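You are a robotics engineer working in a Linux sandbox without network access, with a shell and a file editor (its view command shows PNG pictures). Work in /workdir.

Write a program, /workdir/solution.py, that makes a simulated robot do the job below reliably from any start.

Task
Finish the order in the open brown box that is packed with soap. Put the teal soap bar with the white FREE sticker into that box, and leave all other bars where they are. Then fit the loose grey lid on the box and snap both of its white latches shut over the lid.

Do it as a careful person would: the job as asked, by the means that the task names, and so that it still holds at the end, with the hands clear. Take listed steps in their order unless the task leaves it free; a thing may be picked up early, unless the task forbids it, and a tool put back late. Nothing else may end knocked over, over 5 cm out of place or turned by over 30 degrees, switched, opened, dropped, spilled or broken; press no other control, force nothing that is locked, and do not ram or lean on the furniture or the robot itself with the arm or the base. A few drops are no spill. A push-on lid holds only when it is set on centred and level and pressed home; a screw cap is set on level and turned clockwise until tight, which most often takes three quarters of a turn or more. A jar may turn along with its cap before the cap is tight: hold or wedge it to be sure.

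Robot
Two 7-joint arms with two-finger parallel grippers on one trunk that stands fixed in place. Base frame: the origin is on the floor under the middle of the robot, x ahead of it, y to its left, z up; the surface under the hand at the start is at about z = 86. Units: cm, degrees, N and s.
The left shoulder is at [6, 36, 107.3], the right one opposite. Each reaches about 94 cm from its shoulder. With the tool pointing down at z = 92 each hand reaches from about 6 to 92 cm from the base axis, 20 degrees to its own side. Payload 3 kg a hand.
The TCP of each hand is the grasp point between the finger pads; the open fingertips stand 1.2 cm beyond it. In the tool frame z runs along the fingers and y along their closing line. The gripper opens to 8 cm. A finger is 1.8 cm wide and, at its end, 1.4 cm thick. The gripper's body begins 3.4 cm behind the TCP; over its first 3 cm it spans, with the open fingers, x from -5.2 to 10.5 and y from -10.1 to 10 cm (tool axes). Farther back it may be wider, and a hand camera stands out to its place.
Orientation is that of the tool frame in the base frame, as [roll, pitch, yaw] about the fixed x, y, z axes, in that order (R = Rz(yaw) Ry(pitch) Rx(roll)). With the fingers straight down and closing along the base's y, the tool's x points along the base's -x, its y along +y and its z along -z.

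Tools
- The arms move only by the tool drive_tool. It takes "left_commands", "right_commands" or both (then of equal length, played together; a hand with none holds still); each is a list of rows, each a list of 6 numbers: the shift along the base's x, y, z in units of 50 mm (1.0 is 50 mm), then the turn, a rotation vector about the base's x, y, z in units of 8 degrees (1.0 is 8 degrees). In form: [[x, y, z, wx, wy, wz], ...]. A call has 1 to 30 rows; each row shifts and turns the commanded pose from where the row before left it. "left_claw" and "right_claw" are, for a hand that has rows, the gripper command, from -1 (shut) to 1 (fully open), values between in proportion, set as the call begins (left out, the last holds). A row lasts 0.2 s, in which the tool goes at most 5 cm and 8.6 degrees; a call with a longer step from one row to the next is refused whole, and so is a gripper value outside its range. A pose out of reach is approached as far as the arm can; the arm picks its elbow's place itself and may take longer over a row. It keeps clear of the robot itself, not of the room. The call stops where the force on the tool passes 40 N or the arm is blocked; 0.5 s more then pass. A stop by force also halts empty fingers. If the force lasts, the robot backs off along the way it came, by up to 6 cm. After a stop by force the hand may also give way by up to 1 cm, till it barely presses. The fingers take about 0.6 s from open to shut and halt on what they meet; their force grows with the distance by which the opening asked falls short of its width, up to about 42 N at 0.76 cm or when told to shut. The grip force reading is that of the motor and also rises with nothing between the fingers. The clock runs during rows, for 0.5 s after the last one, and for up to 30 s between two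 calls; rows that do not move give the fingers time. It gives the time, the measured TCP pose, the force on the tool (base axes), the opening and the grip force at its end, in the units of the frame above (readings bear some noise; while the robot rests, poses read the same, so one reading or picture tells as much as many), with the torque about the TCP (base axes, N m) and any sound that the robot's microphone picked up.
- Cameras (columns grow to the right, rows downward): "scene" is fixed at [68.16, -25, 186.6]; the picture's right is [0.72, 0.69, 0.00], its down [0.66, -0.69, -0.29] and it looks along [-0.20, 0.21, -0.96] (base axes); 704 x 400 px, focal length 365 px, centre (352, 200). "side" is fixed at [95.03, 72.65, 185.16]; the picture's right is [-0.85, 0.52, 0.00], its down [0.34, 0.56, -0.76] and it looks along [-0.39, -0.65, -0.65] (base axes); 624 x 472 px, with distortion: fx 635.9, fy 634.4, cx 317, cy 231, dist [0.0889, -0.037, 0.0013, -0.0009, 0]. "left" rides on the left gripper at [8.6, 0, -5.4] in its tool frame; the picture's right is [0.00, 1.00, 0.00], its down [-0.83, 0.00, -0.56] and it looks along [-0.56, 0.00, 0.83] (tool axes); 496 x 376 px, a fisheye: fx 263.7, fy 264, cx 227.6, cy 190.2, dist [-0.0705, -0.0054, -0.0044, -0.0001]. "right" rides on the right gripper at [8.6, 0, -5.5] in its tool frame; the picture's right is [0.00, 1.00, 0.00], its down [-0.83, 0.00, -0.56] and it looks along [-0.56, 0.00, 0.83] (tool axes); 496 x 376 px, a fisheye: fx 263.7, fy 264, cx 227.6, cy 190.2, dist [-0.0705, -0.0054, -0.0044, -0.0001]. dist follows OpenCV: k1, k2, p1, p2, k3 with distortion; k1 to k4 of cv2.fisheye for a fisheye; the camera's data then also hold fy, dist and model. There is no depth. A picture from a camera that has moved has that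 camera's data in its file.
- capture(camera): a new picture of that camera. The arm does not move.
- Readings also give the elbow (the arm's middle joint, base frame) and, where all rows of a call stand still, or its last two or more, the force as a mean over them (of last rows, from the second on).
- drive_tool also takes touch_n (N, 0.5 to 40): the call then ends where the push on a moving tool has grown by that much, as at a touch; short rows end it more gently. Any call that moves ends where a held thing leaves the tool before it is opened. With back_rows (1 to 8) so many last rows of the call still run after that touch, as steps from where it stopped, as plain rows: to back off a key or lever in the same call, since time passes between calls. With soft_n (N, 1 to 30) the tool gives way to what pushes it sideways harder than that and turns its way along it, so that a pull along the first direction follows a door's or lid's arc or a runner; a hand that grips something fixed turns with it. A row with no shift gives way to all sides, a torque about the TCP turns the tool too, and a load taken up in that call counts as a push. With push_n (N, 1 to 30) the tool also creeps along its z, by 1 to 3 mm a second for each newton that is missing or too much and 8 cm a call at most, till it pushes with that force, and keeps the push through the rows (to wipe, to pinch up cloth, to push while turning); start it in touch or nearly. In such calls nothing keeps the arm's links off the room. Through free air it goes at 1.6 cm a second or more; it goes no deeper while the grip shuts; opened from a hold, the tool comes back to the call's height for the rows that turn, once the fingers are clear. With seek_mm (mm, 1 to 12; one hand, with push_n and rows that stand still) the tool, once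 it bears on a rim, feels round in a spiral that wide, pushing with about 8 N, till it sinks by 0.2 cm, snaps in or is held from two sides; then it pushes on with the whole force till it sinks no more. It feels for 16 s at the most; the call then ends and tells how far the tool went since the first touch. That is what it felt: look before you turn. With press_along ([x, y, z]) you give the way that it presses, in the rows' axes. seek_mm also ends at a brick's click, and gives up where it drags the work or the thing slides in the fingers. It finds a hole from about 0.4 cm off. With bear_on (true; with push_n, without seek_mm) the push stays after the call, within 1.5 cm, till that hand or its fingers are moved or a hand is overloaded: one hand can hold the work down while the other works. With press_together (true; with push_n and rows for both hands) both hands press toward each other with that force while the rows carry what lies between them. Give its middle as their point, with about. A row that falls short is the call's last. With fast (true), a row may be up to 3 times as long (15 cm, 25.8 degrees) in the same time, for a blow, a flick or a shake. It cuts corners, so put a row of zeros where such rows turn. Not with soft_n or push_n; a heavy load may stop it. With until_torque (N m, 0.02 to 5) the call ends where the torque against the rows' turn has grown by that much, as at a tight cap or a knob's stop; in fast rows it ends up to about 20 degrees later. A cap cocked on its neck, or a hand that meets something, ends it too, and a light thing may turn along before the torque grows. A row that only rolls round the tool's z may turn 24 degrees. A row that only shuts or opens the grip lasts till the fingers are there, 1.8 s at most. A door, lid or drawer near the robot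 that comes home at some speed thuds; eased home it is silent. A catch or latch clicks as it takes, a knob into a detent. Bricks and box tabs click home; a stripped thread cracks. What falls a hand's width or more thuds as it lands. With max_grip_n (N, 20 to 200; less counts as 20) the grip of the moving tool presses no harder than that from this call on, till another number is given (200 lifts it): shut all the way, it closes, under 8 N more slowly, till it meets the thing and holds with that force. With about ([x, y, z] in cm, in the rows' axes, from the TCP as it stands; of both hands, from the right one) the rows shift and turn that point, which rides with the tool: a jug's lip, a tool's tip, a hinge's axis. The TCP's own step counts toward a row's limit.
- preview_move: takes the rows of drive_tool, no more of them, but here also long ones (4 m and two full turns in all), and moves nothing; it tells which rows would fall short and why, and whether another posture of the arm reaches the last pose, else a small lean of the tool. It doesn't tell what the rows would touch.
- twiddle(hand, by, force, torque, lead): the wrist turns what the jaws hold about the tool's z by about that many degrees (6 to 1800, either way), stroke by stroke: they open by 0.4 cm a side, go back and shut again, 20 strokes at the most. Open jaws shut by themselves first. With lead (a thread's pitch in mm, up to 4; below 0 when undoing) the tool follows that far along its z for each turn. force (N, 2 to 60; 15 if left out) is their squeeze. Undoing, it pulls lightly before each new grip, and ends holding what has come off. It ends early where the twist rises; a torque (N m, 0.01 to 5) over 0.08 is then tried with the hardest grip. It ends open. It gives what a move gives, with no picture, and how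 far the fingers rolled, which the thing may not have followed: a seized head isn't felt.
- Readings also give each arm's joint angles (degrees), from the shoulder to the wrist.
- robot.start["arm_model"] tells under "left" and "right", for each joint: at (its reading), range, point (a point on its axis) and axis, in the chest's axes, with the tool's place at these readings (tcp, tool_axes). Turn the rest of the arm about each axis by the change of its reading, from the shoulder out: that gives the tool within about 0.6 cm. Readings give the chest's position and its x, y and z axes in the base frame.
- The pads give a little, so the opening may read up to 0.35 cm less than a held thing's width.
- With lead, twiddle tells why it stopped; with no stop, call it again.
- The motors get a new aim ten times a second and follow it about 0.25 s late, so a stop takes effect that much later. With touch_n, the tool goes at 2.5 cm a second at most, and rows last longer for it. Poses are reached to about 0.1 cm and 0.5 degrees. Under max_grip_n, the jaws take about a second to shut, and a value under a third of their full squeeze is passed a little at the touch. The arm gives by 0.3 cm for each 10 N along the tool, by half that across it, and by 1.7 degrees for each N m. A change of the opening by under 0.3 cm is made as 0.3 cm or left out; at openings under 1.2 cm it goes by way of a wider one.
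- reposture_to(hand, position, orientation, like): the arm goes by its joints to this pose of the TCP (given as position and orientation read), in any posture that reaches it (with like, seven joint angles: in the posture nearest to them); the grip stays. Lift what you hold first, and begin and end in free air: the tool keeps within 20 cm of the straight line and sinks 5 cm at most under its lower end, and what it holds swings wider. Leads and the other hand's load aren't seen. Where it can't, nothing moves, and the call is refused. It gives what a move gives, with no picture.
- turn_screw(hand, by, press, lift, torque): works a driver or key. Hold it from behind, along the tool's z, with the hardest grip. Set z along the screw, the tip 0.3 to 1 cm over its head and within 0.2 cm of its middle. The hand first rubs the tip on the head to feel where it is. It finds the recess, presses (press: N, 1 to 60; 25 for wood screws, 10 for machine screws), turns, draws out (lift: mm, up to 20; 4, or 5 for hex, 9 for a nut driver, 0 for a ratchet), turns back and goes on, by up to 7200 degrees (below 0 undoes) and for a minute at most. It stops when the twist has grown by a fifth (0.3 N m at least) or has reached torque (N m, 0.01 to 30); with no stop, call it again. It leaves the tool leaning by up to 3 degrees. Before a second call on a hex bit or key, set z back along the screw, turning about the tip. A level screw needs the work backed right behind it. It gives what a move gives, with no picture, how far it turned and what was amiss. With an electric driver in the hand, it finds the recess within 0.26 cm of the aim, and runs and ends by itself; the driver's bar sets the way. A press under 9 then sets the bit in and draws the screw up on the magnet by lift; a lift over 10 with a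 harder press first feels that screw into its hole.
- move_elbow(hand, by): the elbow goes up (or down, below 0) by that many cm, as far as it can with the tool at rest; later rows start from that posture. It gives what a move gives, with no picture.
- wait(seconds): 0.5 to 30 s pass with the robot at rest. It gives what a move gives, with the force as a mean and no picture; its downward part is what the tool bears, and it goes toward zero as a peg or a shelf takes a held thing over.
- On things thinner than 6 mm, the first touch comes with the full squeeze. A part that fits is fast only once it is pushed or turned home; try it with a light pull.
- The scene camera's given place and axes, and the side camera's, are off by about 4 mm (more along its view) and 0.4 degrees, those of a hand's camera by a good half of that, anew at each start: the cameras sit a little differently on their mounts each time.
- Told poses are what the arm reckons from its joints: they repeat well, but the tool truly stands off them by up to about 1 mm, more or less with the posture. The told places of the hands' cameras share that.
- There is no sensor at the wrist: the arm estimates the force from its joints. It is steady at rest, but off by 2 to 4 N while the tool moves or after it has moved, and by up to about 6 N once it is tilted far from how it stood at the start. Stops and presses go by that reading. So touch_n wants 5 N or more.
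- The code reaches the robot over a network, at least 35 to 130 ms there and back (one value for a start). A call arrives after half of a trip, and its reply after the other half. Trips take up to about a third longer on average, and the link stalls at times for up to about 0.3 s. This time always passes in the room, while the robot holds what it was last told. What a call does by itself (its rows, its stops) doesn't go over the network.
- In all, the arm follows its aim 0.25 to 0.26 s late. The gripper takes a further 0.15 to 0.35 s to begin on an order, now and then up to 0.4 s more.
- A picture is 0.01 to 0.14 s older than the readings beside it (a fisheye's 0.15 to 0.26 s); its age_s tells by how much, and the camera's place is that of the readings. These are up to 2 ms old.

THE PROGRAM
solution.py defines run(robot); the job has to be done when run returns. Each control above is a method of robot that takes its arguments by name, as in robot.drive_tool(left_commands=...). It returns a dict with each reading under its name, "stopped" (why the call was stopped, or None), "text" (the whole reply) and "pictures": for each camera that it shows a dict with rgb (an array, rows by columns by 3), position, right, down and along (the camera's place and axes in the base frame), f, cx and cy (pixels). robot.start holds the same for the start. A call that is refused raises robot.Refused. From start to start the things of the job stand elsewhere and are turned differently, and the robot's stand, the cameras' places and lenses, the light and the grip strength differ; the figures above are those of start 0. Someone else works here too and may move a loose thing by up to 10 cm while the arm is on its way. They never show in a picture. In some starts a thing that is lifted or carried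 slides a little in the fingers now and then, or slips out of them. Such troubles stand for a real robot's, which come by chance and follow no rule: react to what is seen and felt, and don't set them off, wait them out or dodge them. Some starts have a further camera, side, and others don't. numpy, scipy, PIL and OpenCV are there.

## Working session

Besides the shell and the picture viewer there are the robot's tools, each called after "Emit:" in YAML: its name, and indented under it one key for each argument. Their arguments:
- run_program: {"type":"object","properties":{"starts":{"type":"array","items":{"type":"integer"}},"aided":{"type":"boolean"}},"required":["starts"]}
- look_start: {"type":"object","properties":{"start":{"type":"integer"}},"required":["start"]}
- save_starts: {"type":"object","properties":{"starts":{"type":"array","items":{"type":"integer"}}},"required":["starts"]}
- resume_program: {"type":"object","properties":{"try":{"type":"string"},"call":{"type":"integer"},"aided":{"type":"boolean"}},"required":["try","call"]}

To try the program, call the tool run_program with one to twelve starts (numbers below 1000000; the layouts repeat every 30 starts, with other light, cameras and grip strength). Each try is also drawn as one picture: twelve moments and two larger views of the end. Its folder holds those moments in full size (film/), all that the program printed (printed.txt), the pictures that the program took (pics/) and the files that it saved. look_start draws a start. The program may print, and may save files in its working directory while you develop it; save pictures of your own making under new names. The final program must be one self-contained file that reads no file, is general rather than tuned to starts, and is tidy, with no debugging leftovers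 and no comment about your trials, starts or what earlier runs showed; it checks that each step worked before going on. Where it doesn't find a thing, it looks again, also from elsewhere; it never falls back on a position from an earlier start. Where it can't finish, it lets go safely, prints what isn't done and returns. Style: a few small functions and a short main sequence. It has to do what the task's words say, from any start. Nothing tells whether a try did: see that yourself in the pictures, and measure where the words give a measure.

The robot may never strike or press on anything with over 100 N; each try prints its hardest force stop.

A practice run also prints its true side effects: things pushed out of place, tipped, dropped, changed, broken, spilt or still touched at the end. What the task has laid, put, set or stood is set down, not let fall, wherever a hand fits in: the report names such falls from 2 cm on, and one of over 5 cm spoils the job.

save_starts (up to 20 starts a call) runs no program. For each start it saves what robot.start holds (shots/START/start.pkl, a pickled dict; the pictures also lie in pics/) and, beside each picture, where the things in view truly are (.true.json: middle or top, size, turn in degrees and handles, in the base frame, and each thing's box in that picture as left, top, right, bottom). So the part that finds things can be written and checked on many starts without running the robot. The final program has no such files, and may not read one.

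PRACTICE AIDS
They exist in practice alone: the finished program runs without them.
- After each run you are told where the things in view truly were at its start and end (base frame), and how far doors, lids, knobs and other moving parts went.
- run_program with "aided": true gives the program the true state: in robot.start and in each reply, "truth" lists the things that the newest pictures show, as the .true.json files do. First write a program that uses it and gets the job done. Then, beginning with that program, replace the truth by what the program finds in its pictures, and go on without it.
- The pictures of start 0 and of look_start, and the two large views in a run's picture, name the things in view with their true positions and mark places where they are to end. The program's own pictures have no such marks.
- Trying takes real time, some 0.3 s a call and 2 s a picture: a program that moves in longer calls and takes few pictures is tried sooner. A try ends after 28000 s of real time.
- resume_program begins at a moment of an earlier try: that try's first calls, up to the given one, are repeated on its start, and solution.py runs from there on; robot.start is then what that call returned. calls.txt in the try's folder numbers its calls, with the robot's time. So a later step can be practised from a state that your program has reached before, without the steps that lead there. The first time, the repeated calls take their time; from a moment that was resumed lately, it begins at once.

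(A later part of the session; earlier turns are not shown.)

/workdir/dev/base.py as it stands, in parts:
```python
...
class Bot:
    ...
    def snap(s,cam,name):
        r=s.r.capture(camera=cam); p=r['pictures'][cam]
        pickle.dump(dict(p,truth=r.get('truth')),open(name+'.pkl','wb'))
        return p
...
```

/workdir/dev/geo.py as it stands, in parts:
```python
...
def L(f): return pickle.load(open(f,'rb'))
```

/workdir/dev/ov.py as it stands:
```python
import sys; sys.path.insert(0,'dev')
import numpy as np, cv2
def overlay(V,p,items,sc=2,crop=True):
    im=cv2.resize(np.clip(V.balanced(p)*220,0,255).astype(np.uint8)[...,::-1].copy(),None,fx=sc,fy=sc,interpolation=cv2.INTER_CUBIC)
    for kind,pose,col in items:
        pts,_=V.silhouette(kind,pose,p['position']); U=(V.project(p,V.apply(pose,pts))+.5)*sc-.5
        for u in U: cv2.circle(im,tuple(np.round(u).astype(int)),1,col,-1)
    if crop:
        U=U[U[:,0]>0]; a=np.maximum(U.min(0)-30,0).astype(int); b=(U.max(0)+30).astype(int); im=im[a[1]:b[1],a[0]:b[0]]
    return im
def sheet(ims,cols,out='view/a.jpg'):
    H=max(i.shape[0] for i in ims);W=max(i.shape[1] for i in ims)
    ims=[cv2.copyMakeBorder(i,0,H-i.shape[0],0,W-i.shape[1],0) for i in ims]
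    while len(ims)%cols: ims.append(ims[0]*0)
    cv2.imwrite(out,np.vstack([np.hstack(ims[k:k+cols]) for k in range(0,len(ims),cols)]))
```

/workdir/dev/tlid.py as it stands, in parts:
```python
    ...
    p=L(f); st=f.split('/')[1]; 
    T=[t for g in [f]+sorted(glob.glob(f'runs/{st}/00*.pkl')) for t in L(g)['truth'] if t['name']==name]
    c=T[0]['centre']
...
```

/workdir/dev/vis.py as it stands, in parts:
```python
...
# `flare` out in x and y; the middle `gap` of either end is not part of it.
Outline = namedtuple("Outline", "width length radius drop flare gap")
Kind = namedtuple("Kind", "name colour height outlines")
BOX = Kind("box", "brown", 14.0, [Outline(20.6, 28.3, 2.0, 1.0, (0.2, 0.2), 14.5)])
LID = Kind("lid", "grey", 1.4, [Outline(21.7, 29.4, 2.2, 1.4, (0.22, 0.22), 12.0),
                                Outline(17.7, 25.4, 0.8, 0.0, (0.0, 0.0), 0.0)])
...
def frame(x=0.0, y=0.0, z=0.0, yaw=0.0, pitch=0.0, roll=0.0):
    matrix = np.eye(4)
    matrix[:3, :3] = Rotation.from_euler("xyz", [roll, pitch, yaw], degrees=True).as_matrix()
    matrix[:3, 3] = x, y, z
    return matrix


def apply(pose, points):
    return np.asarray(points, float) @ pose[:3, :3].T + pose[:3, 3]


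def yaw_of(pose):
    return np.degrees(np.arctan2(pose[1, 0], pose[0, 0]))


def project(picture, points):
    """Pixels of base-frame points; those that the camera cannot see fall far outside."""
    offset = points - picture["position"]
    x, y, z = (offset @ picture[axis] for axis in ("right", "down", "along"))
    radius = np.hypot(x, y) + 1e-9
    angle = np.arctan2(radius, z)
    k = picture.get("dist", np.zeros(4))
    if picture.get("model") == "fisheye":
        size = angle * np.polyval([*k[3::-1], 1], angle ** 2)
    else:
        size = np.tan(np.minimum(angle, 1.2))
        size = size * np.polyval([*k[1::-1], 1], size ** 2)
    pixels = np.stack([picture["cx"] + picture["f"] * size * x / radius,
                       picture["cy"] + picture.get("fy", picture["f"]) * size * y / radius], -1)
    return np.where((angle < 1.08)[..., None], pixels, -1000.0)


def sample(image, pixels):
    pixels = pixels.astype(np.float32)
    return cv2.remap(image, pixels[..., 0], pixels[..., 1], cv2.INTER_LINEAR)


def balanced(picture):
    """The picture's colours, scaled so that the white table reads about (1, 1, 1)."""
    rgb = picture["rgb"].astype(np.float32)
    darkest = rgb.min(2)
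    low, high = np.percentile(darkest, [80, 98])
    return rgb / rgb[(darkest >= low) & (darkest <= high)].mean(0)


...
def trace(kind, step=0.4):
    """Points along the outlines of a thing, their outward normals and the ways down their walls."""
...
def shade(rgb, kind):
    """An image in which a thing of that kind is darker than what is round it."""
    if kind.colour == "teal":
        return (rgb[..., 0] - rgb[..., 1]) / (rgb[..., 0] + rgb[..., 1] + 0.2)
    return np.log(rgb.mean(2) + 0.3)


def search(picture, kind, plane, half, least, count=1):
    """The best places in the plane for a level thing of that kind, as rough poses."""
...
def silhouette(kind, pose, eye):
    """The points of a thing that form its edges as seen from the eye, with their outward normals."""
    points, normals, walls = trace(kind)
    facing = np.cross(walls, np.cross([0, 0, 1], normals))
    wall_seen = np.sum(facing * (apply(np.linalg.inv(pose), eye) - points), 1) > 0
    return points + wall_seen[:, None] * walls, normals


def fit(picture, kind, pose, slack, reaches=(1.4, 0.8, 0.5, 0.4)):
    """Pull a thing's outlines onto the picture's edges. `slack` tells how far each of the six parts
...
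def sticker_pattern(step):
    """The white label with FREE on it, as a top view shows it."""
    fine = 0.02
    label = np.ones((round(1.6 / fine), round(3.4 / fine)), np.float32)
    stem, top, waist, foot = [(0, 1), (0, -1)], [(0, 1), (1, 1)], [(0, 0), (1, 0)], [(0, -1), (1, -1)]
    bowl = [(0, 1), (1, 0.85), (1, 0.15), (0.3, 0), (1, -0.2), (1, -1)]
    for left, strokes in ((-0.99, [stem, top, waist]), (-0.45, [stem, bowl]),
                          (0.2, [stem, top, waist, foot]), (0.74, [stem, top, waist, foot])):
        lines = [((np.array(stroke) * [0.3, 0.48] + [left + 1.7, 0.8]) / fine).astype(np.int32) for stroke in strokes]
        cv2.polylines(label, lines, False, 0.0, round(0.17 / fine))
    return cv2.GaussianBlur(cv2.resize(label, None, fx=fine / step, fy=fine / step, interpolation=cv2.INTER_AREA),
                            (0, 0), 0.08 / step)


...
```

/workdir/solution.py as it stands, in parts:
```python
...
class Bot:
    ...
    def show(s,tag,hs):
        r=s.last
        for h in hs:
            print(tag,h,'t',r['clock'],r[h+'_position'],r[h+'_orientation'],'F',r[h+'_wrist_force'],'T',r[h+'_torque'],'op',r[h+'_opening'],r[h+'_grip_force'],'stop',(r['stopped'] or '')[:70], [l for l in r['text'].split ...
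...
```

Emit:
resume_program:
  try: "007_start3"
  call: 52
  aided: true

```text
start 3: the program ran to its end; ended at 175 s after 125 calls; force stops 0; side effects: box/cap is still touched; picture: runs/008_start3/film.png
truly, at the start (base frame, cm): stickered soap bar middle [71.7, 22.5, 87.0], turned 19.0 degrees; storage box middle [63.7, -13.2, 93.0], turned -88.0 degrees; left box-one latch middle [63.1, 1.6, 98.2], turned to 170.0 degrees (shut 0.0, open 170.0); right box-one latch middle [64.2, -28.1, 98.2], turned to 170.0 degrees (shut 0.0, open 170.0); soap bar middle [61.6, -18.9, 93.6], turned -87.0 degrees; soap bar middle [61.0, -19.1, 91.5], turned -88.0 degrees; soap bar middle [68.9, -18.7, 93.7], turned -86.0 degrees; soap bar middle [60.6, -19.2, 89.4], turned -88.0 degrees; soap bar middle [68.5, -18.9, 91.6], turned -87.0 degrees; soap bar middle [61.2, -7.3, 93.6], turned -88.0 degrees
truly, at the end (base frame, cm): stickered soap bar middle [61.6, -7.3, 95.7], turned -88.0 degrees; storage box middle [63.6, -13.3, 93.0], turned -88.0 degrees; left box-one latch middle [63.0, 1.6, 98.2], turned to 170.0 degrees (shut 0.0, open 170.0); right box-one latch middle [64.2, -28.1, 98.2], turned to 170.0 degrees (shut 0.0, open 170.0); box lid middle [63.7, -13.5, 102.3], turned -88.0 degrees; soap bar middle [61.5, -18.9, 93.6], turned -87.0 degrees; soap bar middle [61.2, -7.3, 93.6], turned -88.0 degrees; soap bar middle [60.9, -19.1, 91.5], turned -88.0 degrees; soap bar middle [60.5, -7.5, 91.5], turned -88.0 degrees; soap bar middle [60.5, -19.2, 89.4], turned -88.0 degrees; soap bar middle [60.1, -7.6, 89.4], turned -88.0 degrees; soap bar middle [60.1, -19.2, 87.3], turned -88.0 degrees; soap bar middle [59.7, -7.6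, 87.3], turned -88.0 degrees; soap bar middle [68.7, -18.8, 93.6], turned -87.0 degrees; soap bar middle [68.3, -7.0, 93.6], turned -89.0 degrees; soap bar middle [68.3, -18.9, 91.5], turned -87.0 degrees
truly, parts that move: left box-one latch turns from 0 (shut) to 170 (open) degrees: 170 at the start, 170 to 170 on the way, 170 at the end; right box-one latch turns from 0 (shut) to 170 (open) degrees: 170 at the start, 170 to 170 on the way, 170 at the end
[-0.4  0. ] [63.7, -13.2, 93.0] -> [53.39, -13.51, 101.51] [-179.9, -0.1] [-0.2, 0.9, 0.9] [] [([63.7, -13.2, 93.0], -88.0, 0), ([63.4, -13.2, 100.2], -88.0, 0)]
[0.  0.4] [63.7, -13.2, 93.0] -> [53.7, -13.15, 101.68] [-179.6, -0.1] [-0.3, 0.7, 1.0] [] [([63.7, -13.2, 93.0], -88.0, 0), ([63.7, -12.9, 100.5], -88.0, 1)]
[ 0.  -0.4] [63.7, -13.2, 93.0] -> [53.72, -13.92, 101.68] [180.0, 0.3] [-0.6, 0.2, 1.3] [] [([63.7, -13.2, 93.0], -88.0, 0), ([63.7, -13.6, 100.5], -88.0, 1)]
[0.3 0. ] [63.7, -13.2, 93.0] -> [54.06, -13.51, 101.9] [-180.0, -0.1] [-0.1, 0.3, 1.2] [] [([63.7, -13.2, 93.0], -88.0, 0), ([64.1, -13.2, 100.6], -88.0, 0)]
[-0.3  0. ] [63.7, -13.2, 93.0] -> [53.45, -13.59, 100.85] [-179.7, 0.1] [1.1, 0.8, -1.2] [] [([63.6, -13.3, 93.0], -88.0, 0), ([63.4, -13.3, 99.6], -88.0, 0)]
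[0.  0.3] [63.6, -13.3, 93.0] -> [53.63, -13.43, 100.85] [-179.8, 0.1] [-1.9, -0.7, 0.7] ['heard: snap'] [([63.6, -13.3, 93.0], -88.0, 0), ([63.7, -13.2, 99.6], -88.0, 0)]
   up [53.68, -13.26, 103.44] [-0.8, 1.5, -2.0] None ['heard: pop'] [([63.6, -13.2, 93.0], -88.0, 0), ([63.7, -13.0, 102.2], -88.0, 0)]
[ 0.  -0.3] [63.6, -13.2, 93.0] -> [53.78, -13.9, 101.69] [-179.9, 0.5] [1.1, 1.0, 1.9] [] [([63.6, -13.2, 93.0], -88.0, 0), ([63.8, -13.6, 100.5], -88.0, 1)]
[0.2 0. ] [63.6, -13.2, 93.0] -> [53.73, -13.54, 100.83] [-179.9, -0.2] [-2.4, 1.5, 0.4] ['heard: snap'] [([63.6, -13.2, 93.0], -88.0, 0), ([63.7, -13.3, 99.6], -88.0, 0)]
   up [53.85, -13.57, 103.55] [1.0, 1.5, -2.3] None ['heard: pop'] [([63.6, -13.2, 93.0], -88.0, 0), ([63.9, -13.3, 102.3], -88.0, 0)]
[-0.2  0. ] [63.6, -13.2, 93.0] -> [53.61, -13.5, 100.81] [-179.9, -0.2] [1.4, 1.2, -0.6] ['heard: snap'] [([63.6, -13.3, 93.0], -88.0, 0), ([63.6, -13.3, 99.6], -88.0, 0)]
   up [53.51, -13.52, 103.48] [0.9, -0.4, -2.8] None ['heard: pop'] [([63.6, -13.3, 93.0], -88.0, 0), ([63.5, -13.2, 102.2], -87.0, 0)]
[0.  0.2] [63.6, -13.3, 93.0] -> [53.68, -13.48, 100.82] [-179.9, -0.2] [-0.5, 0.1, 0.3] ['heard: snap'] [([63.6, -13.3, 93.0], -88.0, 0), ([63.7, -13.2, 99.6], -88.0, 0)]
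   up [53.74, -13.38, 103.55] [-0.8, 1.0, -1.4] None ['heard: pop'] [([63.6, -13.3, 93.0], -88.0, 0), ([63.7, -13.1, 102.3], -88.0, 0)]
[ 0.  -0.2] [63.6, -13.3, 93.0] -> [53.69, -13.62, 100.84] [-179.8, -0.1] [-1.7, 2.4, 0.3] ['heard: snap'] [([63.6, -13.3, 93.0], -88.0, 0), ([63.7, -13.3, 99.6], -88.0, 0)]
   up [53.68, -13.8, 103.61] [-0.3, 1.0, -3.9] None ['heard: pop'] [([63.6, -13.3, 93.0], -88.0, 0), ([63.7, -13.5, 102.3], -88.0, 0)]
```

```bash
cd /workdir && cat > dev/trel.py <<'E'
import sys,glob,pickle,json,re; sys.path.insert(0,'dev')
import vis as V
from vis import *
from geo import L
from ov import *
SL=np.array([3,3,.01,10,.01,.01])
ims=[]
for s in (1,3,4):
    d=f'runs/007_start{s}/'
    pb=L(glob.glob(d+'*lidlook_left.pkl')[0]); pl=L(glob.glob(d+'*lidover_left.pkl')[0]); pr=L(glob.glob(d+'*lidover_right.pkl')[0])
    txt=open(d+'printed.txt').read()
    def hand(tag):
        m=re.search(tag+r' right t \S+ (\[.*?\]) (\[.*?\])',txt); p,o=eval(m[1]),eval(m[2])
        return frame(*p,*o[::-1])@frame(pitch=180)
    H,H2=hand('carry'),hand('touch')
    box=fit(pb,BOX,search(pb,BOX,frame(60,0,100),(45,50),.3)[0][1],SL)[1]
    guess=H@frame(yaw=-90)@frame(9.9,0,-0.5)
    print(s,'hand shift at seat',(H2-H)[:2,3].round(2),'box',box[:3,3].round(2),round(yaw_of(box),2),'guess',guess[:3,3].round(2),round(yaw_of(guess),2))
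    for sl in (SL,[1,1,.2,3,1,1],[1,1,1,3,3,3]):
        sh,lid=fit(pl,LID,guess,np.array(sl,float))
        rel=np.linalg.inv(box)@lid
        print('   left %.2f'%sh,rel[:3,3].round(2),Rotation.from_matrix(rel[:3,:3]).as_euler('xyz',degrees=True).round(2))
    ims.append(overlay(V,pl,[(LID,lid,(0,0,255))],3))
    sh,lid=fit(pr,LID,guess,np.array([1,1,1,3,3,3.])); rel=np.linalg.inv(guess)@lid
    print('   right %.2f'%sh,rel[:3,3].round(2),Rotation.from_matrix(rel[:3,:3]).as_euler('xyz',degrees=True).round(2))
    ims.append(overlay(V,pb,[(BOX,box,(0,255,255))],3))
    ims.append(overlay(V,pr,[(LID,lid,(0,0,255))],1.5,False))
sheet(ims,3)
E
python dev/trel.py
```

```text
1 hand shift at seat [-0.08  0.  ] box [ 73.5   -3.03 100.  ] 2.06 guess [ 73.68  -3.38 103.01] 2.1
   left 0.60 [0.08 0.17 3.01] [ 0.   -0.3  -0.62]
   left 0.74 [0.14 0.11 2.78] [ 0.65 -0.04 -0.32]
   left 0.74 [0.17 0.08 2.77] [ 0.49  0.4  -0.31]
   right 0.48 [-0.1  -0.76  0.04] [-1.33 -0.14 -0.11]
3 hand shift at seat [-0.05 -0.02] box [ 63.78 -13.06 100.  ] 2.08 guess [ 63.7  -13.15 103.01] 2.2
   left 0.74 [0.15 0.18 3.01] [-0.   0.1 -0. ]
   left 0.74 [0.18 0.15 2.99] [0.03 0.38 0.  ]
   left 0.74 [0.19 0.14 2.99] [-0.03  0.56 -0.01]
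   right 0.48 [-0.06 -0.63 -0.05] [-0.19  0.09  0.08]
4 hand shift at seat [-0.11  0.01] box [ 73.78 -13.09 100.  ] 2.37 guess [ 73.74 -13.34 103.04] 2.1
   left 0.64 [0.12 0.13 3.04] [-0.1   0.1  -0.25]
   left 0.72 [0.16 0.05 2.9 ] [ 0.19 -0.12  0.05]
   left 0.72 [0.15 0.05 2.9 ] [ 0.19 -0.17  0.06]
   right 0.40 [ 0.07 -0.08  0.15] [-0.32  0.45 -0.24]
```

View /workdir/view/a.jpg

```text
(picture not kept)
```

```bash
cd /workdir && cat > dev/tdims.py <<'E'
import sys,glob,pickle,json,re; sys.path.insert(0,'dev')
import vis as V
from vis import *
from geo import L
from ov import *
def edges(p,kind,pose,reach=0.6):
    image = cv2.GaussianBlur(shade(balanced(p), kind), (0, 0), 0.7)
    points, normals = silhouette(kind, pose, p["position"])
    pixels, outer, ahead = (project(p, apply(pose, points + 0.01 * way)) for way in (0, normals, np.cross([0, 0, 1], normals)))
    outward = (ahead - pixels)[:, ::-1] * [-1, 1] / (np.linalg.norm(ahead - pixels, axis=1)[:, None] + 1e-9)
    ppc = np.maximum(np.sum((outer - pixels) * outward, 1) / 0.01, 4)
    steps = np.linspace(-reach, reach, 81) * ppc[:, None]
    inside, outside = (sample(image, pixels[:, None] + (steps + side)[..., None] * outward[:, None]) for side in (-0.5, 0.5))
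    rise = gaussian_filter1d(outside - inside, 1.0, axis=0); peak = rise.argmax(1)
    good = (rise.max(1) > 0.03) & (peak > 0) & (peak < 80) & np.all(inside * outside != 0, 1)
    return points,normals,(pixels + steps[np.arange(len(steps)), peak, None] * outward),outward,ppc,good
def job(kind,files,name):
    data=[]
    for f in files:
        p=L(f); st=f.split('/')[1]
        T=[t for g in [f]+sorted(glob.glob(f'runs/{st}/00*.pkl')) for t in L(g)['truth'] if t['name']==name][0]
        c=T['centre']; tr=frame(c[0],c[1],c[2]+kind.height/2,(T['yaw']+180)%180-90)
        sh,q=fit(p,kind,tr,np.array([1,1,.3,2,.3,.3]))
        if sh>0.55: data.append((p,q,tr,*edges(p,kind,q)))
    print(len(data),'pictures')
    pts0,n0,w0=trace(kind)
    # which outline each point is on
    which=np.concatenate([[i]*len(trace(kind._replace(outlines=[o]))[0]) for i,o in enumerate(kind.outlines)])
    x0=np.concatenate([[o.width,o.length,o.radius,o.drop,o.flare[0]] for o in kind.outlines]); n=len(x0)
    def model(x,pose,eye):
        P=pts0.copy(); W=w0.copy()
        for i,o in enumerate(kind.outlines):
            w,l,r,d,fl=x[5*i:5*i+5]; m=which==i
            c=pts0[m]-o.radius*n0[m]; c[:,0]*=(w/2-r)/(o.width/2-o.radius); c[:,1]*=(l/2-r)/(o.length/2-o.radius)
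            P[m]=c+r*n0[m]
            if o.drop: W[m]=fl*n0[m]-[0,0,d]
        seen=np.sum(np.cross(W,np.cross([0,0,1],n0))*(apply(np.linalg.inv(pose),eye)-P),1)>0
        return P+seen[:,None]*W
    def res(x):
        out=[0.02*(x[:n]-x0)]
        for k,(p,q,tr,_,_,E,O,ppc,good) in enumerate(data):
            ch=x[n+6*k:n+6*k+6]; pose=q@frame(*ch)
            out.append((np.sum((project(p,apply(pose,model(x,pose,p['position'])))-E)*O,1)/ppc)[good])
            d=np.linalg.inv(tr)@pose; out.append(0.4*np.array([d[2,3]/.2,*(Rotation.from_matrix(d[:3,:3]).as_euler('xyz',degrees=True)[:2]/.3)])/3)
        return np.concatenate(out)
    r=least_squares(res,np.concatenate([x0,np.zeros(6*len(data))]),loss='cauchy',f_scale=0.08,max_nfev=25)
    print(kind.name,r.x[:n].round(2),'median miss',np.median(np.abs(res(r.x))).round(3))
G=lambda *a:[f for x in a for f in sorted(glob.glob('runs/007_start*/'+x))]
job(BOX,G('*_box_right.pkl','*boxwatch_right.pkl','*lidlook_left.pkl','*survey_right.pkl','*boxtop_left.pkl'),'storage box')
job(LID,G('*lidlook_right.pkl','*survey_right.pkl','*survey_left.pkl','*lidover_left.pkl','*lidon_left.pkl','*lidon_right.pkl','*lidup_left.pkl'),'box lid')
E
time python dev/tdims.py
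```

```text
19 pictures
box [ 2.073e+01  2.825e+01  2.320e+00  1.280e+00 -2.000e-02] median miss 0.024
23 pictures
lid [21.94 29.49  2.58  1.62 -0.13 17.96 25.49  1.29  0.    0.  ] median miss 0.034
real	0m42.822s
user	0m47.210s
sys	0m0.399s
```

```bash
cd /workdir && cat > dev/main.py <<'E'
"""Pack the soap bar with the FREE sticker, fit the lid on the box and shut its latches.

Lengths are in cm, angles in degrees, poses are 4 x 4 matrices in the base frame. A thing's frame lies
in the middle of its top with y along its long side. A hand's frame lies in its TCP with z back along
the fingers and y along their closing line.
"""
from collections import namedtuple

import cv2
import numpy as np
from numpy.linalg import inv, norm
from scipy.ndimage import gaussian_filter1d
from scipy.optimize import least_squares
from scipy.spatial.transform import Rotation

TABLE = 86.0
CARRY_HEIGHT = TABLE + 19
SIDE = {"left": 1, "right": -1}
OTHER = {"left": "right", "right": "left"}

# A rounded rectangle in a thing's top. Its wall goes `drop` down and `flare` out in x and y; the
# middle `gap` of either end is left out.
Outline = namedtuple("Outline", "width length radius drop flare gap", defaults=(0, (0, 0), 0))
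Kind = namedtuple("Kind", "name colour height outlines")
BOX = Kind("box", "brown", 14.0, [Outline(20.7, 28.25, 2.3, 1.3, gap=14.5)])
LID = Kind("lid", "grey", 1.4, [Outline(21.9, 29.45, 2.6, 1.4, gap=12.0), Outline(17.95, 25.5, 1.3)])
BAR = Kind("bar", "teal", 2.1, [Outline(5.5, 9.6, 0.3, 1.05, (0.3, 0.95))])

# How far x, y, z, yaw, pitch and roll of a pose may be off before it is fitted to a picture.
LEVEL = np.array([3, 3, 0.01, 10, 0.01, 0.01])
FREE = np.array([3, 3, 1, 10, 3, 3])


class Trouble(Exception):
    """A step did not go as it should."""


# ---------------------------------------------------------------- geometry

def frame(x=0.0, y=0.0, z=0.0, yaw=0.0, pitch=0.0, roll=0.0):
    pose = np.eye(4)
    pose[:3, :3] = Rotation.from_euler("ZYX", [yaw, pitch, roll], degrees=True).as_matrix()
    pose[:3, 3] = x, y, z
    return pose


def parts(pose):
    return np.append(pose[:3, 3], Rotation.from_matrix(pose[:3, :3]).as_euler("ZYX", degrees=True))


def apply(pose, points):
    return np.asarray(points, float) @ pose[:3, :3].T + pose[:3, 3]


def turn_between(start, end):
    return Rotation.from_matrix(end[:3, :3] @ start[:3, :3].T).as_rotvec(degrees=True)


def close(one, other, distance, angle):
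    return norm((one - other)[:3, 3]) < distance and norm(turn_between(one, other)) < angle


def at_height(pose, z):
    return frame(z=z - pose[2, 3]) @ pose


# ---------------------------------------------------------------- pictures

def balanced(rgb):
    """The colours scaled so that the white table reads about (1, 1, 1)."""
    darkest = rgb.min(2)
    low, high = np.percentile(darkest, [80, 98])
    return (rgb / rgb[(darkest >= low) & (darkest <= high)].mean(0)).astype(np.float32)


def project(picture, points):
    """The pixels of base-frame points; those that the camera cannot see fall far outside."""
    x, y, z = ((points - picture["position"]) @ picture[axis] for axis in ("right", "down", "along"))
    radius = np.hypot(x, y) + 1e-9
    angle = np.arctan2(radius, z)
    size = angle if picture.get("model") == "fisheye" else np.tan(np.minimum(angle, 1.2))
    terms = picture.get("dist", [])[:4 if picture.get("model") == "fisheye" else 2]
    size = size * np.polyval([*terms[::-1], 1], size ** 2) / radius
    pixels = np.stack([picture["cx"] + picture["f"] * size * x,
                       picture["cy"] + picture.get("fy", picture["f"]) * size * y], -1)
    return np.where((angle < 1.08)[..., None], pixels, -1000.0)


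def sample(image, pixels):
    return cv2.remap(image, pixels.astype(np.float32), None, cv2.INTER_LINEAR)


def top_view(picture, plane, half, step):
    """The plane seen square on: columns along its x, rows along its y, its origin in the middle."""
    xs, ys = (np.arange(-round(h / step), round(h / step) + 1) * step for h in half)
    grid = np.stack([*np.meshgrid(xs, ys), np.zeros((len(ys), len(xs)))], -1)
    return sample(picture["rgb"], project(picture, apply(plane, grid)))


def colour_mask(view, colour):
    red, green, blue = channels = cv2.split(cv2.GaussianBlur(view, (0, 0), 0.8))
    top, bottom = np.max(channels, 0), np.min(channels, 0)
    return {"teal": (green > 1.25 * red + 0.05) & (blue > 1.15 * red + 0.04),
            "brown": (red > 1.2 * green + 0.01) & (red > 1.15 * blue) & (top < 0.55),
            "grey": (top - bottom < 0.04 + 0.15 * top) & (top > 0.15) & (top < 0.7)}[colour].astype(np.float32)


def shade(rgb, colour):
    """An image in which a thing of that colour is darker than what is round it."""
    if colour == "teal":
        return (rgb[..., 0] - rgb[..., 1]) / (rgb[..., 0] + rgb[..., 1] + 0.2)
    return np.log(rgb.mean(2) + 0.3)


def trace(outlines, step=0.4):
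    """Points along the outlines, their outward normals and the ways down their walls."""
    rows = []
    for outline in outlines:
        corners = np.array([(1, 1, 0), (-1, 1, 0), (-1, -1, 0), (1, -1, 0)]) * [
            outline.width / 2 - outline.radius, outline.length / 2 - outline.radius, 0]
        for quarter, (corner, following) in enumerate(zip(corners, np.roll(corners, -1, 0))):
            bend = np.linspace(0, 1, int(1.6 * outline.radius / step), endpoint=False)
            side = np.linspace(corner, following, int(norm(following - corner) / step), endpoint=False)
            for centre, turn in [(corner, part) for part in bend] + [(point, 1) for point in side]:
                angle = (quarter + turn) * np.pi / 2
                normal = np.array([np.cos(angle), np.sin(angle), 0])
                point = centre + outline.radius * normal
                if abs(point[0]) >= outline.gap / 2:
                    rows.append([point, normal, [*(normal[:2] * outline.flare), -outline.drop]])
    return np.swapaxes(rows, 0, 1)


def rough_poses(picture, kind, plane, half, count):
    """The places in the plane where the thing's outer outline suits the edges and colours best."""
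    step, outer = 0.4, kind.outlines[0]
    view = top_view(picture, plane @ frame(z=-outer.drop / 2), half, step)
    slope = np.array(np.gradient(cv2.GaussianBlur(shade(view, kind.colour), (0, 0), 1.0))[::-1])
    slope /= norm(slope, axis=0) + 0.03
    inside = colour_mask(view, kind.colour)
    points, normals, walls = trace([outer])
    middle, yaws, scores = int(norm(points, axis=1).max() / step) + 3, range(-90, 90, 3), []
    for yaw in yaws:
        spots, outward = apply(frame(yaw=yaw), points + walls / 2), apply(frame(yaw=yaw), normals)
        score = 0
        for image, inset, weight in ((slope[0], 0, outward[:, 0]), (slope[1], 0, outward[:, 1]), (inside, 0.6, 1)):
            kernel = np.zeros((2 * middle + 1,) * 2, np.float32)
            cells = np.round((spots - inset * outward) / step).astype(int) + middle
            np.add.at(kernel, (cells[:, 1], cells[:, 0]), weight / len(points) / 2)
            score = score + cv2.filter2D(image, -1, kernel, borderType=cv2.BORDER_CONSTANT)
        scores.append(score)
    best, turn, poses = np.max(scores, 0), np.argmax(scores, 0), []
    while len(poses) < count and best.max() > 0.4:
        column, row = cv2.minMaxLoc(best)[3]
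        x, y = (np.array([column, row]) - np.array(best.shape[::-1]) // 2) * step
        poses.append(plane @ frame(x, y, yaw=yaws[turn[row, column]]))
        cv2.circle(best, (column, row), int((4.5 if kind is BAR else 1.5) / step), 0, -1)
    return poses


def silhouette(kind, pose, eye):
    """The points of a thing that form its edges as seen from the eye, with their outward normals."""
    points, normals, walls = trace(kind.outlines)
    facing = np.cross(walls, np.cross([0, 0, 1], normals))
    wall_seen = np.sum(facing * (apply(inv(pose), eye) - points), 1) > 0
    return points + wall_seen[:, None] * walls, normals


def fit(picture, kind, pose, slack):
    """Pull a thing's outlines onto the picture's edges: (the share of them that lie on one, the pose)."""
    image = cv2.GaussianBlur(shade(picture["rgb"], kind.colour), (0, 0), 0.7)
    change = np.zeros(6)
    for reach in (1.4, 0.8, 0.5, 0.4):
        now = pose @ frame(*change)
        points, normals = silhouette(kind, now, picture["position"])
        pixels, outer, ahead = (project(picture, apply(now, points + 0.01 * way))
                                for way in (0, normals, np.cross([0, 0, 1], normals)))
        outward = (ahead - pixels)[:, ::-1] * [-1, 1] / (norm(ahead - pixels, axis=1)[:, None] + 1e-9)
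        pixels_per_cm = np.maximum(np.sum((outer - pixels) * outward, 1) / 0.01, 4)
        steps = np.linspace(-reach, reach, 81) * pixels_per_cm[:, None]
        inside, outside = (sample(image, pixels[:, None] + (steps + side)[..., None] * outward[:, None])
                           for side in (-0.5, 0.5))
        rise = gaussian_filter1d(outside - inside, 1.5, axis=0)
        peak = rise.argmax(1)
        good = (rise.max(1) > 0.015) & (peak > 0) & (peak < 80) & np.all(inside * outside != 0, 1)
        edges = pixels + steps[np.arange(len(steps)), peak, None] * outward

        def misses(trial):
            seen = project(picture, apply(pose @ frame(*trial), points))
            return (np.sum((seen - edges) * outward, 1) / pixels_per_cm)[good]

        for _ in range(4):
            weights = 1 / np.hypot(1, misses(change) / (reach / 3))
            change = least_squares(lambda trial: np.append(weights * misses(trial), 0.3 * trial / slack),
                                   change, method="lm").x
    return np.sum(np.abs(misses(change)) < 0.2) / len(points), pose @ frame(*change)


def sticker_pattern(step):
    """The white label with FREE on it, as a top view shows it."""
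    fine = 0.02
    label = np.ones((round(1.6 / fine), round(3.4 / fine)), np.float32)
    stem, top, waist, foot = [(0, 1), (0, -1)], [(0, 1), (1, 1)], [(0, 0), (1, 0)], [(0, -1), (1, -1)]
    bowl = [(0, 1), (1, 0.85), (1, 0.15), (0.3, 0), (1, -0.2), (1, -1)]
    for left, strokes in ((0.71, [stem, top, waist]), (1.25, [stem, bowl]),
                          (1.9, [stem, top, waist, foot]), (2.44, [stem, top, waist, foot])):
        lines = [((np.array(stroke) * [0.3, 0.48] + [left, 0.8]) / fine).astype(np.int32) for stroke in strokes]
        cv2.polylines(label, lines, False, 0.0, round(0.17 / fine))
    label = cv2.resize(label, None, fx=fine / step, fy=fine / step, interpolation=cv2.INTER_AREA)
    return cv2.GaussianBlur(label, (0, 0), 0.08 / step)


def sticker_score(picture, bar):
    """How well the best spot of the bar's top matches the FREE sticker, up to 1."""
    step = 0.06
    views = (top_view(picture, bar @ frame(yaw=yaw), (5.7, 3.0), step)[..., 1] for yaw in (86, 90, 94, 266, 270, 274))
    return max(cv2.matchTemplate(view, sticker_pattern(step), cv2.TM_CCOEFF_NORMED).max() for view in views)


def locate(pictures, kind, plane, half):
    """The pose of the thing in or near the plane that the pictures show best, or None."""
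    found = []
    for picture in pictures:
        for rough in rough_poses(picture, kind, plane, half, 8 if kind is BAR else 4):
            share, pose = fit(picture, kind, rough, LEVEL)
            if share > 0.5:
                found.append((sticker_score(picture, pose) if kind is BAR else share, pose))
    score, pose = max(found, key=lambda item: item[0], default=(0, None))
    return pose if score > (0.77 if kind is BAR else 0.5) else None


def latch_over_lid(picture, box, side):
    """Whether the white latch at that end shows on top of the grey lid."""
    flap, *rims = (np.median(top_view(picture, box @ frame(x, side * y, 0.5), (0.8, 0.4), 0.1))
                   for x, y in ((0, 12.8), (-7.5, 13.6), (7.5, 13.6)))
    return flap > 1.3 * np.mean(rims)


# ---------------------------------------------------------------- arms

def shoulder(hand):
    return np.array([6, 36 * SIDE[hand], 107.3])


def within_reach(hand, goal):
    """The goal, leant about the TCP as little as it takes to leave the arm neither straight nor folded."""
    axis = np.cross(goal[:3, 2], shoulder(hand) - goal[:3, 3])
    for angle in sorted(range(-20, 21), key=abs):
        pose = goal.copy()
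        pose[:3, :3] = Rotation.from_rotvec(angle * axis / norm(axis), degrees=True).as_matrix() @ goal[:3, :3]
        x, y, z = apply(inv(pose), shoulder(hand))
        if 23 < np.hypot(np.hypot(x, y) - 8.8, z - 20.7) < 70.5:
            return pose
    return goal


def best_hand(grip, preferred):
    """The hand that has to lean least for the grip."""
    def lean(hand):
        return norm(turn_between(grip, within_reach(hand, grip)))
    return OTHER[preferred] if 0 < lean(OTHER[preferred]) + 1 < lean(preferred) else preferred


class Arms:
    def __init__(self, robot):
        self.robot, self.state = robot, robot.start
        self.sounds = ""
        self.taken_from = {}

    def pose(self, hand):
        return frame(*self.state[f"{hand}_position"], *self.state[f"{hand}_orientation"][::-1]) @ frame(pitch=180)

    def opening(self, hand):
        return self.state[f"{hand}_opening"]

    def look(self, camera):
        picture = self.robot.capture(camera=camera)["pictures"][camera]
        return dict(picture, rgb=balanced(picture["rgb"]))

    def drive(self, hand, rows, **options):
        self.state = self.robot.drive_tool(**{f"{hand}_commands": rows}, **options)
        self.sounds += "".join(line for line in self.state["text"].splitlines() if line.startswith("heard"))

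    def grip(self, hand, opening):
        self.drive(hand, [[0] * 6], **{f"{hand}_claw": opening / 4 - 1})

    def go(self, hand, goal, step, **options):
        """Go straight toward the goal, `step` cm a row; tells whether the hand got there."""
        goal = within_reach(hand, goal)
        start, end = parts(self.pose(hand)), parts(goal)
        for pose in (start, end):
            pose[3] = (pose[3] + 45 * SIDE[hand] + 180) % 360 - 180 - 45 * SIDE[hand]
        count = int(max(norm((end - start)[:3]) / step, np.abs(end - start)[3:].sum() / 7)) + 1
        path = [frame(*pose) for pose in np.linspace(start, end, count + 1)]
        rows = [[*((b - a)[:3, 3] / 5).tolist(), *(turn_between(a, b) / 8).tolist()] for a, b in zip(path, path[1:])]
        for first in range(0, count, 30):
            self.drive(hand, rows[first:first + 30], **options)
            if self.state["stopped"]:
                return False
        return close(self.pose(hand), goal, 0.6, 2.5)

    def move(self, hand, goal, step=4.0):
        """Go through free air."""
        if not self.go(hand, goal, step) and (self.state["stopped"] or not self.go(hand, goal, step)):
            raise Trouble(f"the {hand} hand did not get there ({self.state['stopped'] or 'out of reach'})")

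    def feel(self, hand, goal, force):
        """Go slowly toward the goal; tells whether the hand met something on the way."""
        return not self.go(hand, goal, 0.4, touch_n=force)


# ---------------------------------------------------------------- steps

def survey(arms, kind):
    """Look over the table, from one place after another, until the thing is found."""
    for x, y in ((48, 5), (38, 12), (58, 15), (45, -3)):
        for hand in sorted(SIDE, key=lambda hand: -SIDE[hand] * (y - arms.pose("left")[1, 3] + 19)):
            arms.move(hand, frame(x, y + 19 * SIDE[hand], TABLE + 37, pitch=15))
        pictures = [arms.look(camera) for camera in ("left", "right", "scene")]
        pose = locate(pictures, kind, frame(60, 5, TABLE + kind.height), (45, 55))
        if pose is not None:
            return pose
    raise Trouble(f"the {kind.name} is nowhere to be seen")


def close_in(arms, hand, kind, thing, views):
    """Take the hand through its views of the thing, starting over whenever that is not where it was."""
    for _ in range(4):
        for view in views:
            arms.move(hand, thing @ view)
            seen = locate([arms.look(hand)], kind, thing, (26, 26) if kind is not BAR else (18, 18))
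            if seen is None or not close(seen, thing, 1.5, 6):
                thing = thing if seen is None else seen
                break
            thing = seen
        else:
            return thing
    raise Trouble(f"the {kind.name} is not where it was seen")


def watch_pose(hand):
    return frame(-3, 17 * SIDE[hand], 21, yaw=-90 * SIDE[hand], pitch=-15)


def take(arms, hand, grip, width):
    """Come down on the grip and shut the fingers on something of that width."""
    arms.feel(hand, grip, 8)
    if arms.pose(hand)[2, 3] > grip[2, 3] + 0.5:
        raise Trouble("a finger landed on something")
    arms.grip(hand, 0)
    arms.taken_from[hand] = arms.pose(hand)
    if abs(arms.opening(hand) - width) > 0.5:
        raise Trouble("the fingers did not get a proper hold")


def release(arms, hand, gap=1.2):
    """Open the fingers a little and draw them up."""
    arms.grip(hand, min(arms.opening(hand) + gap, 8))
    arms.taken_from.pop(hand, None)
    arms.move(hand, frame(z=8) @ arms.pose(hand))


def pick_bar(arms):
    bar = survey(arms, BAR)
    hand = best_hand(at_height(bar, TABLE + 2), "left" if bar[1, 3] > 0 else "right")
    if SIDE[hand] * bar[1, 3] < 0:
        arms.move(OTHER[hand], frame(55, -55 * SIDE[hand], TABLE + 45))
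    if (bar @ frame(yaw=90 + 60 * SIDE[hand]))[0, 0] < 0:
        bar = bar @ frame(yaw=180)
    arms.grip(hand, 8)
    arms.move(hand, at_height(bar @ frame(yaw=90), TABLE + 25))
    bar = close_in(arms, hand, BAR, bar, [frame(z=14, yaw=90), frame(z=4, yaw=90)])
    arms.move(hand, bar @ frame(z=4, yaw=90))
    take(arms, hand, bar @ frame(z=-0.2, yaw=90), 6.1)
    return hand, bar


def pack_bar(arms):
    box = survey(arms, BOX)
    hand, bar = pick_bar(arms)
    side, end = SIDE[hand], np.sign(apply(inv(box), bar[:3, 3])[1])
    arms.move(hand, frame(z=8) @ arms.pose(hand), 2.5)
    for y in (28 * end, 5 * side):
        arms.move(hand, at_height(box @ frame(-2.5, y, yaw=-90 * side), CARRY_HEIGHT), 2.5)
    box = close_in(arms, OTHER[hand], BOX, box, [watch_pose(OTHER[hand])])
    spot = box @ frame(-2.5, 5 * side, yaw=-90 * side)
    arms.move(hand, at_height(spot, CARRY_HEIGHT - 2), 2.5)
    if not arms.feel(hand, spot @ frame(z=-6), 6) or arms.pose(hand)[2, 3] > box[2, 3] - 1:
        raise Trouble("the bar did not come to rest in the box")
    release(arms, hand)
    arms.move(hand, spot @ frame(z=12))
    if locate([arms.look(hand)], BAR, box @ frame(z=-3.2), (14, 18)) is None:
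        raise Trouble("the bar does not show in the box")
    return box


def fit_lid(arms, box):
    lid = survey(arms, LID)
    hand = best_hand(lid @ frame(-10), "right")
    watcher, grip = OTHER[hand], frame(-10, 0, 0.5, yaw=-90 * SIDE[hand])
    box = close_in(arms, watcher, BOX, box, [watch_pose(watcher)])
    box = fit(arms.look(watcher), BOX, box, FREE)[1]
    arms.grip(hand, 4.8)
    lid = close_in(arms, hand, LID, lid, [frame(-3, 4 * SIDE[hand], 24, yaw=-90 * SIDE[hand])])
    arms.move(hand, lid @ frame(z=3.5) @ grip)
    arms.look(hand), arms.look(watcher), arms.look("scene")
    take(arms, hand, lid @ grip, 2.1)
    arms.move(hand, at_height(arms.pose(hand), CARRY_HEIGHT), 2)
    arms.move(hand, at_height(box @ grip, CARRY_HEIGHT), 2)
    arms.sounds = ""
    for x, y in ((0, 0), (0, 0), (0.25, 0), (-0.25, 0), (0, 0.25), (0, -0.25)):
        seat = box @ frame(x, y, 0.3)
        for _ in range(2):
            arms.move(hand, frame(z=2.5) @ seat @ grip, 2)
            share, lid = fit(arms.look(watcher), LID, arms.pose(hand) @ inv(grip), FREE)
            if share < 0.4:
                raise Trouble("the lid does not show in the hand")
            grip = inv(lid) @ arms.pose(hand)
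        arms.move(hand, frame(z=2.5) @ seat @ grip, 2)
        arms.feel(hand, frame(z=-1) @ seat @ grip, 8)
        if "snap" in arms.sounds:
            release(arms, hand, 2)
            arms.move(hand, box @ watch_pose(hand))
            share, lid = fit(arms.look(watcher), LID, seat, FREE)
            if share < 0.5 or not close(lid, seat, 0.7, 2):
                raise Trouble("the lid does not sit on the box")
            return at_height(frame(*parts(box)[:4]), TABLE + BOX.height)
    raise Trouble("the lid did not snap onto the box")


def shut_latch(arms, hand, box):
    side = SIDE[hand]

    def beside(out, up):
        return box @ frame(0, side * (14.25 + out), up - 0.9, yaw=-90 * side, pitch=-45)

    arms.grip(hand, 0)
    arms.sounds = ""
    arms.move(hand, beside(7, 5))
    for out, up in ((6, -2.5), (2.9, -2.5), (2.9, 2), (1.5, 3.3), (-1, 3.3), (-1, 2.4)):
        arms.feel(hand, beside(out, up), 15)
    arms.move(hand, beside(2, 8))
    arms.move(hand, box @ watch_pose(hand))
    if "click" not in arms.sounds or not latch_over_lid(arms.look(hand), box, side):
        raise Trouble(f"the {hand} latch did not shut")


def clear_hands(arms):
    """Set back what a hand still holds, and raise both hands."""
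    for hand, place in list(arms.taken_from.items()):
        if arms.opening(hand) > 0.5 and not close(arms.pose(hand), place, 1, 5):
            for pose in (arms.pose(hand), place):
                arms.go(hand, at_height(pose, CARRY_HEIGHT), 2.5)
            arms.go(hand, frame(z=3) @ place, 2.5)
            arms.feel(hand, frame(z=-0.5) @ place, 6)
        release(arms, hand)
    for hand in SIDE:
        if arms.pose(hand)[2, 3] < TABLE + 25:
            arms.go(hand, at_height(arms.pose(hand), TABLE + 27), 4)


def attempt(step, arms, *details):
    """Do a step, beginning anew with empty hands if it goes wrong."""
    for tries_left in reversed(range(4)):
        try:
            return step(arms, *details)
        except Trouble as trouble:
            print(f"{step.__name__}: {trouble}")
            clear_hands(arms)
            if not tries_left:
                raise


def run(robot):
    arms = Arms(robot)
    to_do = ["put the bar in the box", "fit the lid", "shut the left latch", "shut the right latch"]
    try:
        box = attempt(pack_bar, arms)
        to_do.pop(0)
        box = attempt(fit_lid, arms, box)
        to_do.pop(0)
        for hand in SIDE:
            attempt(shut_latch, arms, hand, box)
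            to_do.pop(0)
    except (Trouble, robot.Refused):
        print("Not done:", ", ".join(to_do))
    else:
        print("Done.")
E
cat > dev/debug.py <<'E'


# ---- development logging (not part of the final program)
import pickle as _pk, time as _time
_log = open("log.txt", "w"); _truth = {}; _n = [0]
def _say(*a): print(*a, file=_log, flush=True)
def _fmt(p): return None if p is None else np.round(parts(p), 2).tolist()
class _Robot:
    def __init__(s, r): s.r = r; s.start = r.start; s.Refused = r.Refused
    def capture(s, camera):
        r = s.r.capture(camera=camera); _n[0] += 1
        T = [t for t in r.get("truth") or []]
        _pk.dump(dict(r["pictures"][camera], truth=T, state={k: v for k, v in r.items() if k not in ("pictures", "truth")}), open(f"{_n[0]:02d}_{camera}.pkl", "wb"))
        _say(f"LOOK {_n[0]:02d}_{camera}", " | ".join(f"{t['name'][:9]} {t['centre']} {t.get('yaw', t.get('now'))} {t.get('tilt', '')}" for t in T if t["name"] != "soap bar"))
        return r
    def __getattr__(s, name):
        def call(**k):
            r = getattr(s.r, name)(**k)
            h = "left" if "left_commands" in k or k.get("hand") == "left" else "right"
            extra = [l for l in r["text"].split("\n") if not l.startswith(("left", "right", "clock", "chest"))]
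            _say(f" {name[:5]} {h} n={len(k.get(h + '_commands', []))}", {a: b for a, b in k.items() if "commands" not in a}, "t", r["clock"], r[h + "_position"], r[h + "_orientation"], "F", r[h + "_wrist_force"], "op", r[h + "_opening"], "el", r[h + "_elbow"], extra or "")
            return r
        return call
def _wrap(name, show):
    f = globals()[name]
    def g(*a, **k):
        t = _time.time(); r = f(*a, **k); s = show(a, r)
        if s: _say(f"  {name}", s, f"({_time.time() - t:.1f}s)")
        return r
    globals()[name] = g
_wrap("locate", lambda a, r: f"{a[1].name} {_fmt(r)}")
_wrap("fit", lambda a, r: a[3] is not LEVEL and f"{a[1].name} {r[0]:.2f} {_fmt(r[1])}")
_wrap("latch_over_lid", lambda a, r: str(r))
_run = run
_print = print
def print(*a, **k):
    _print(*a, **k)
    if "file" not in k: _say("PRINT", *a)
def run(robot): _run(_Robot(robot))
E
cat dev/main.py dev/debug.py > solution.py && python -c "import solution" && rm -f log.txt
```

```text
(no output)
```

Emit:
run_program:
  starts: [13,4]
  aided: true

```text
start 13: the program ran to its end; ended at 143 s after 82 calls; force stops 0; side effects: none; picture: runs/009_start13/film.png
truly, at the start (base frame, cm): stickered soap bar middle [29.9, 28.0, 87.0], turned -89.0 degrees; storage box middle [63.7, -3.3, 93.0], turned -88.0 degrees; left box-one latch middle [63.1, 11.6, 98.2], turned to 170.0 degrees (shut 0.0, open 170.0); right box-one latch middle [64.2, -18.1, 98.2], turned to 170.0 degrees (shut 0.0, open 170.0); soap bar middle [61.6, -8.9, 93.6], turned -87.0 degrees; soap bar middle [61.0, -9.1, 91.5], turned -88.0 degrees; soap bar middle [68.9, -8.7, 93.7], turned -86.0 degrees; soap bar middle [60.6, -9.2, 89.4], turned -88.0 degrees; soap bar middle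 [61.2, 2.6, 93.6], turned -88.0 degrees; soap bar middle [68.5, -8.9, 91.6], turned -87.0 degrees; soap bar middle [60.2, -9.2, 87.3], turned -88.0 degrees; soap bar middle [60.5, 2.5, 91.5], turned -88.0 degrees; soap bar middle [68.1, -9.0, 89.5], turned -87.0 degrees; soap bar middle [68.4, 3.0, 93.7], turned -89.0 degrees; soap bar middle [60.1, 2.4, 89.4], turned -88.0 degrees; soap bar middle [67.6, -8.9, 87.4], turned -86.0 degrees
truly, at the end (base frame, cm): stickered soap bar middle [60.8, -7.4, 95.7], turned -88.0 degrees; storage box middle [63.7, -2.9, 93.0], turned -88.0 degrees; left box-one latch middle [63.2, 10.9, 100.1], turned to -0.0 degrees (shut 0.0, open 170.0); right box-one latch middle [64.2, -16.7, 100.1], turned to -0.0 degrees (shut 0.0, open 170.0); box lid middle [63.7, -2.9, 99.6], turned -88.0 degrees; soap bar middle [61.5, -8.6, 93.6], turned -88.0 degrees; soap bar middle [61.2, 3.0, 93.6], turned -88.0 degrees; soap bar middle [68.8, -8.4, 93.6], turned -87.0 degrees; soap bar middle [68.3, 3.3, 93.6], turned -89.0 degrees; soap bar middle [60.9, -8.8, 91.5], turned -88.0 degrees; soap bar middle [60.5, 2.8, 91.5], turned -88.0 degrees; soap bar middle [68.4, -8.6, 91.5], turned -88.0 degrees; soap bar middle [67.9, 3.2, 91.5], turned -88.0 degrees; soap bar middle [60.5, -8.8, 89.4], turned -88.0 degrees; soap bar middle [60.1, 2.8, 89.4], turned -88.0 degrees; soap bar middle [67.9, -8.7, 89.4], turned -87.0 degrees
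truly, parts that move: left box-one latch turns from 0 (shut) to 170 (open) degrees: 170 at the start, -0 to 170 on the way, -0 at the end; right box-one latch turns from 0 (shut) to 170 (open) degrees: 170 at the start, -0 to 170 on the way, -0 at the end; right box-two latch turns from 0 (shut) to 170 (open) degrees: -0 at the start, -0 to -0 on the way, -0 at the end
Done.

start 4: the program ran to its end; ended at 138 s after 82 calls; force stops 0; side effects: none; picture: runs/009_start4/film.png
truly, at the start (base frame, cm): stickered soap bar middle [59.4, 32.0, 87.0], turned -178.0 degrees; storage box middle [73.7, -13.3, 93.0], turned -88.0 degrees; left box-one latch middle [73.1, 1.6, 98.2], turned to 170.0 degrees (shut 0.0, open 170.0); right box-one latch middle [74.2, -28.1, 98.2], turned to 170.0 degrees (shut 0.0, open 170.0); soap bar middle [71.6, -19.0, 93.6], turned -87.0 degrees; box lid middle [49.0, -10.0, 86.7], turned -90.0 degrees; soap bar middle [71.0, -19.1, 91.5], turned -88.0 degrees; soap bar middle [71.2, -7.4, 93.6], turned -88.0 degrees; soap bar middle [70.6, -19.2, 89.4], turned -88.0 degrees; soap bar middle [70.5, -7.5, 91.5], turned -88.0 degrees; soap bar middle [70.2, -19.2, 87.3], turned -88.0 degrees; soap bar middle [78.8, -18.7, 93.7], turned -86.0 degrees; soap bar middle [70.1, -7.6, 89.4], turned -88.0 degrees
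truly, at the end (base frame, cm): stickered soap bar middle [71.3, -9.3, 95.7], turned 91.0 degrees; storage box middle [73.7, -13.3, 93.0], turned -88.0 degrees; left box-one latch middle [73.1, 0.6, 100.1], turned to -0.0 degrees (shut 0.0, open 170.0); right box-one latch middle [74.2, -27.1, 100.1], turned to -0.0 degrees (shut 0.0, open 170.0); box lid middle [73.7, -13.3, 99.6], turned -88.0 degrees; soap bar middle [71.6, -18.9, 93.6], turned -87.0 degrees; soap bar middle [71.2, -7.3, 93.6], turned -88.0 degrees; soap bar middle [78.8, -18.8, 93.6], turned -87.0 degrees; soap bar middle [78.3, -7.0, 93.6], turned -89.0 degrees; soap bar middle [71.0, -19.1, 91.5], turned -88.0 degrees; soap bar middle [70.5, -7.5, 91.5], turned -88.0 degrees; soap bar middle [78.4, -18.9, 91.5], turned -87.0 degrees; soap bar middle [77.9, -7.2, 91.5], turned -88.0 degrees; soap bar middle [70.6, -19.2, 89.4], turned -88.0 degrees; soap bar middle [70.1, -7.6, 89.4], turned -88.0 degrees; soap bar middle [70.2, -19.2, 87.3], turned -88.0 degrees
truly, parts that move: left box-one latch turns from 0 (shut) to 170 (open) degrees: 170 at the start, -0 to 170 on the way, -0 at the end; right box-one latch turns from 0 (shut) to 170 (open) degrees: 170 at the start, -0 to 170 on the way, -0 at the end
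Done.
```

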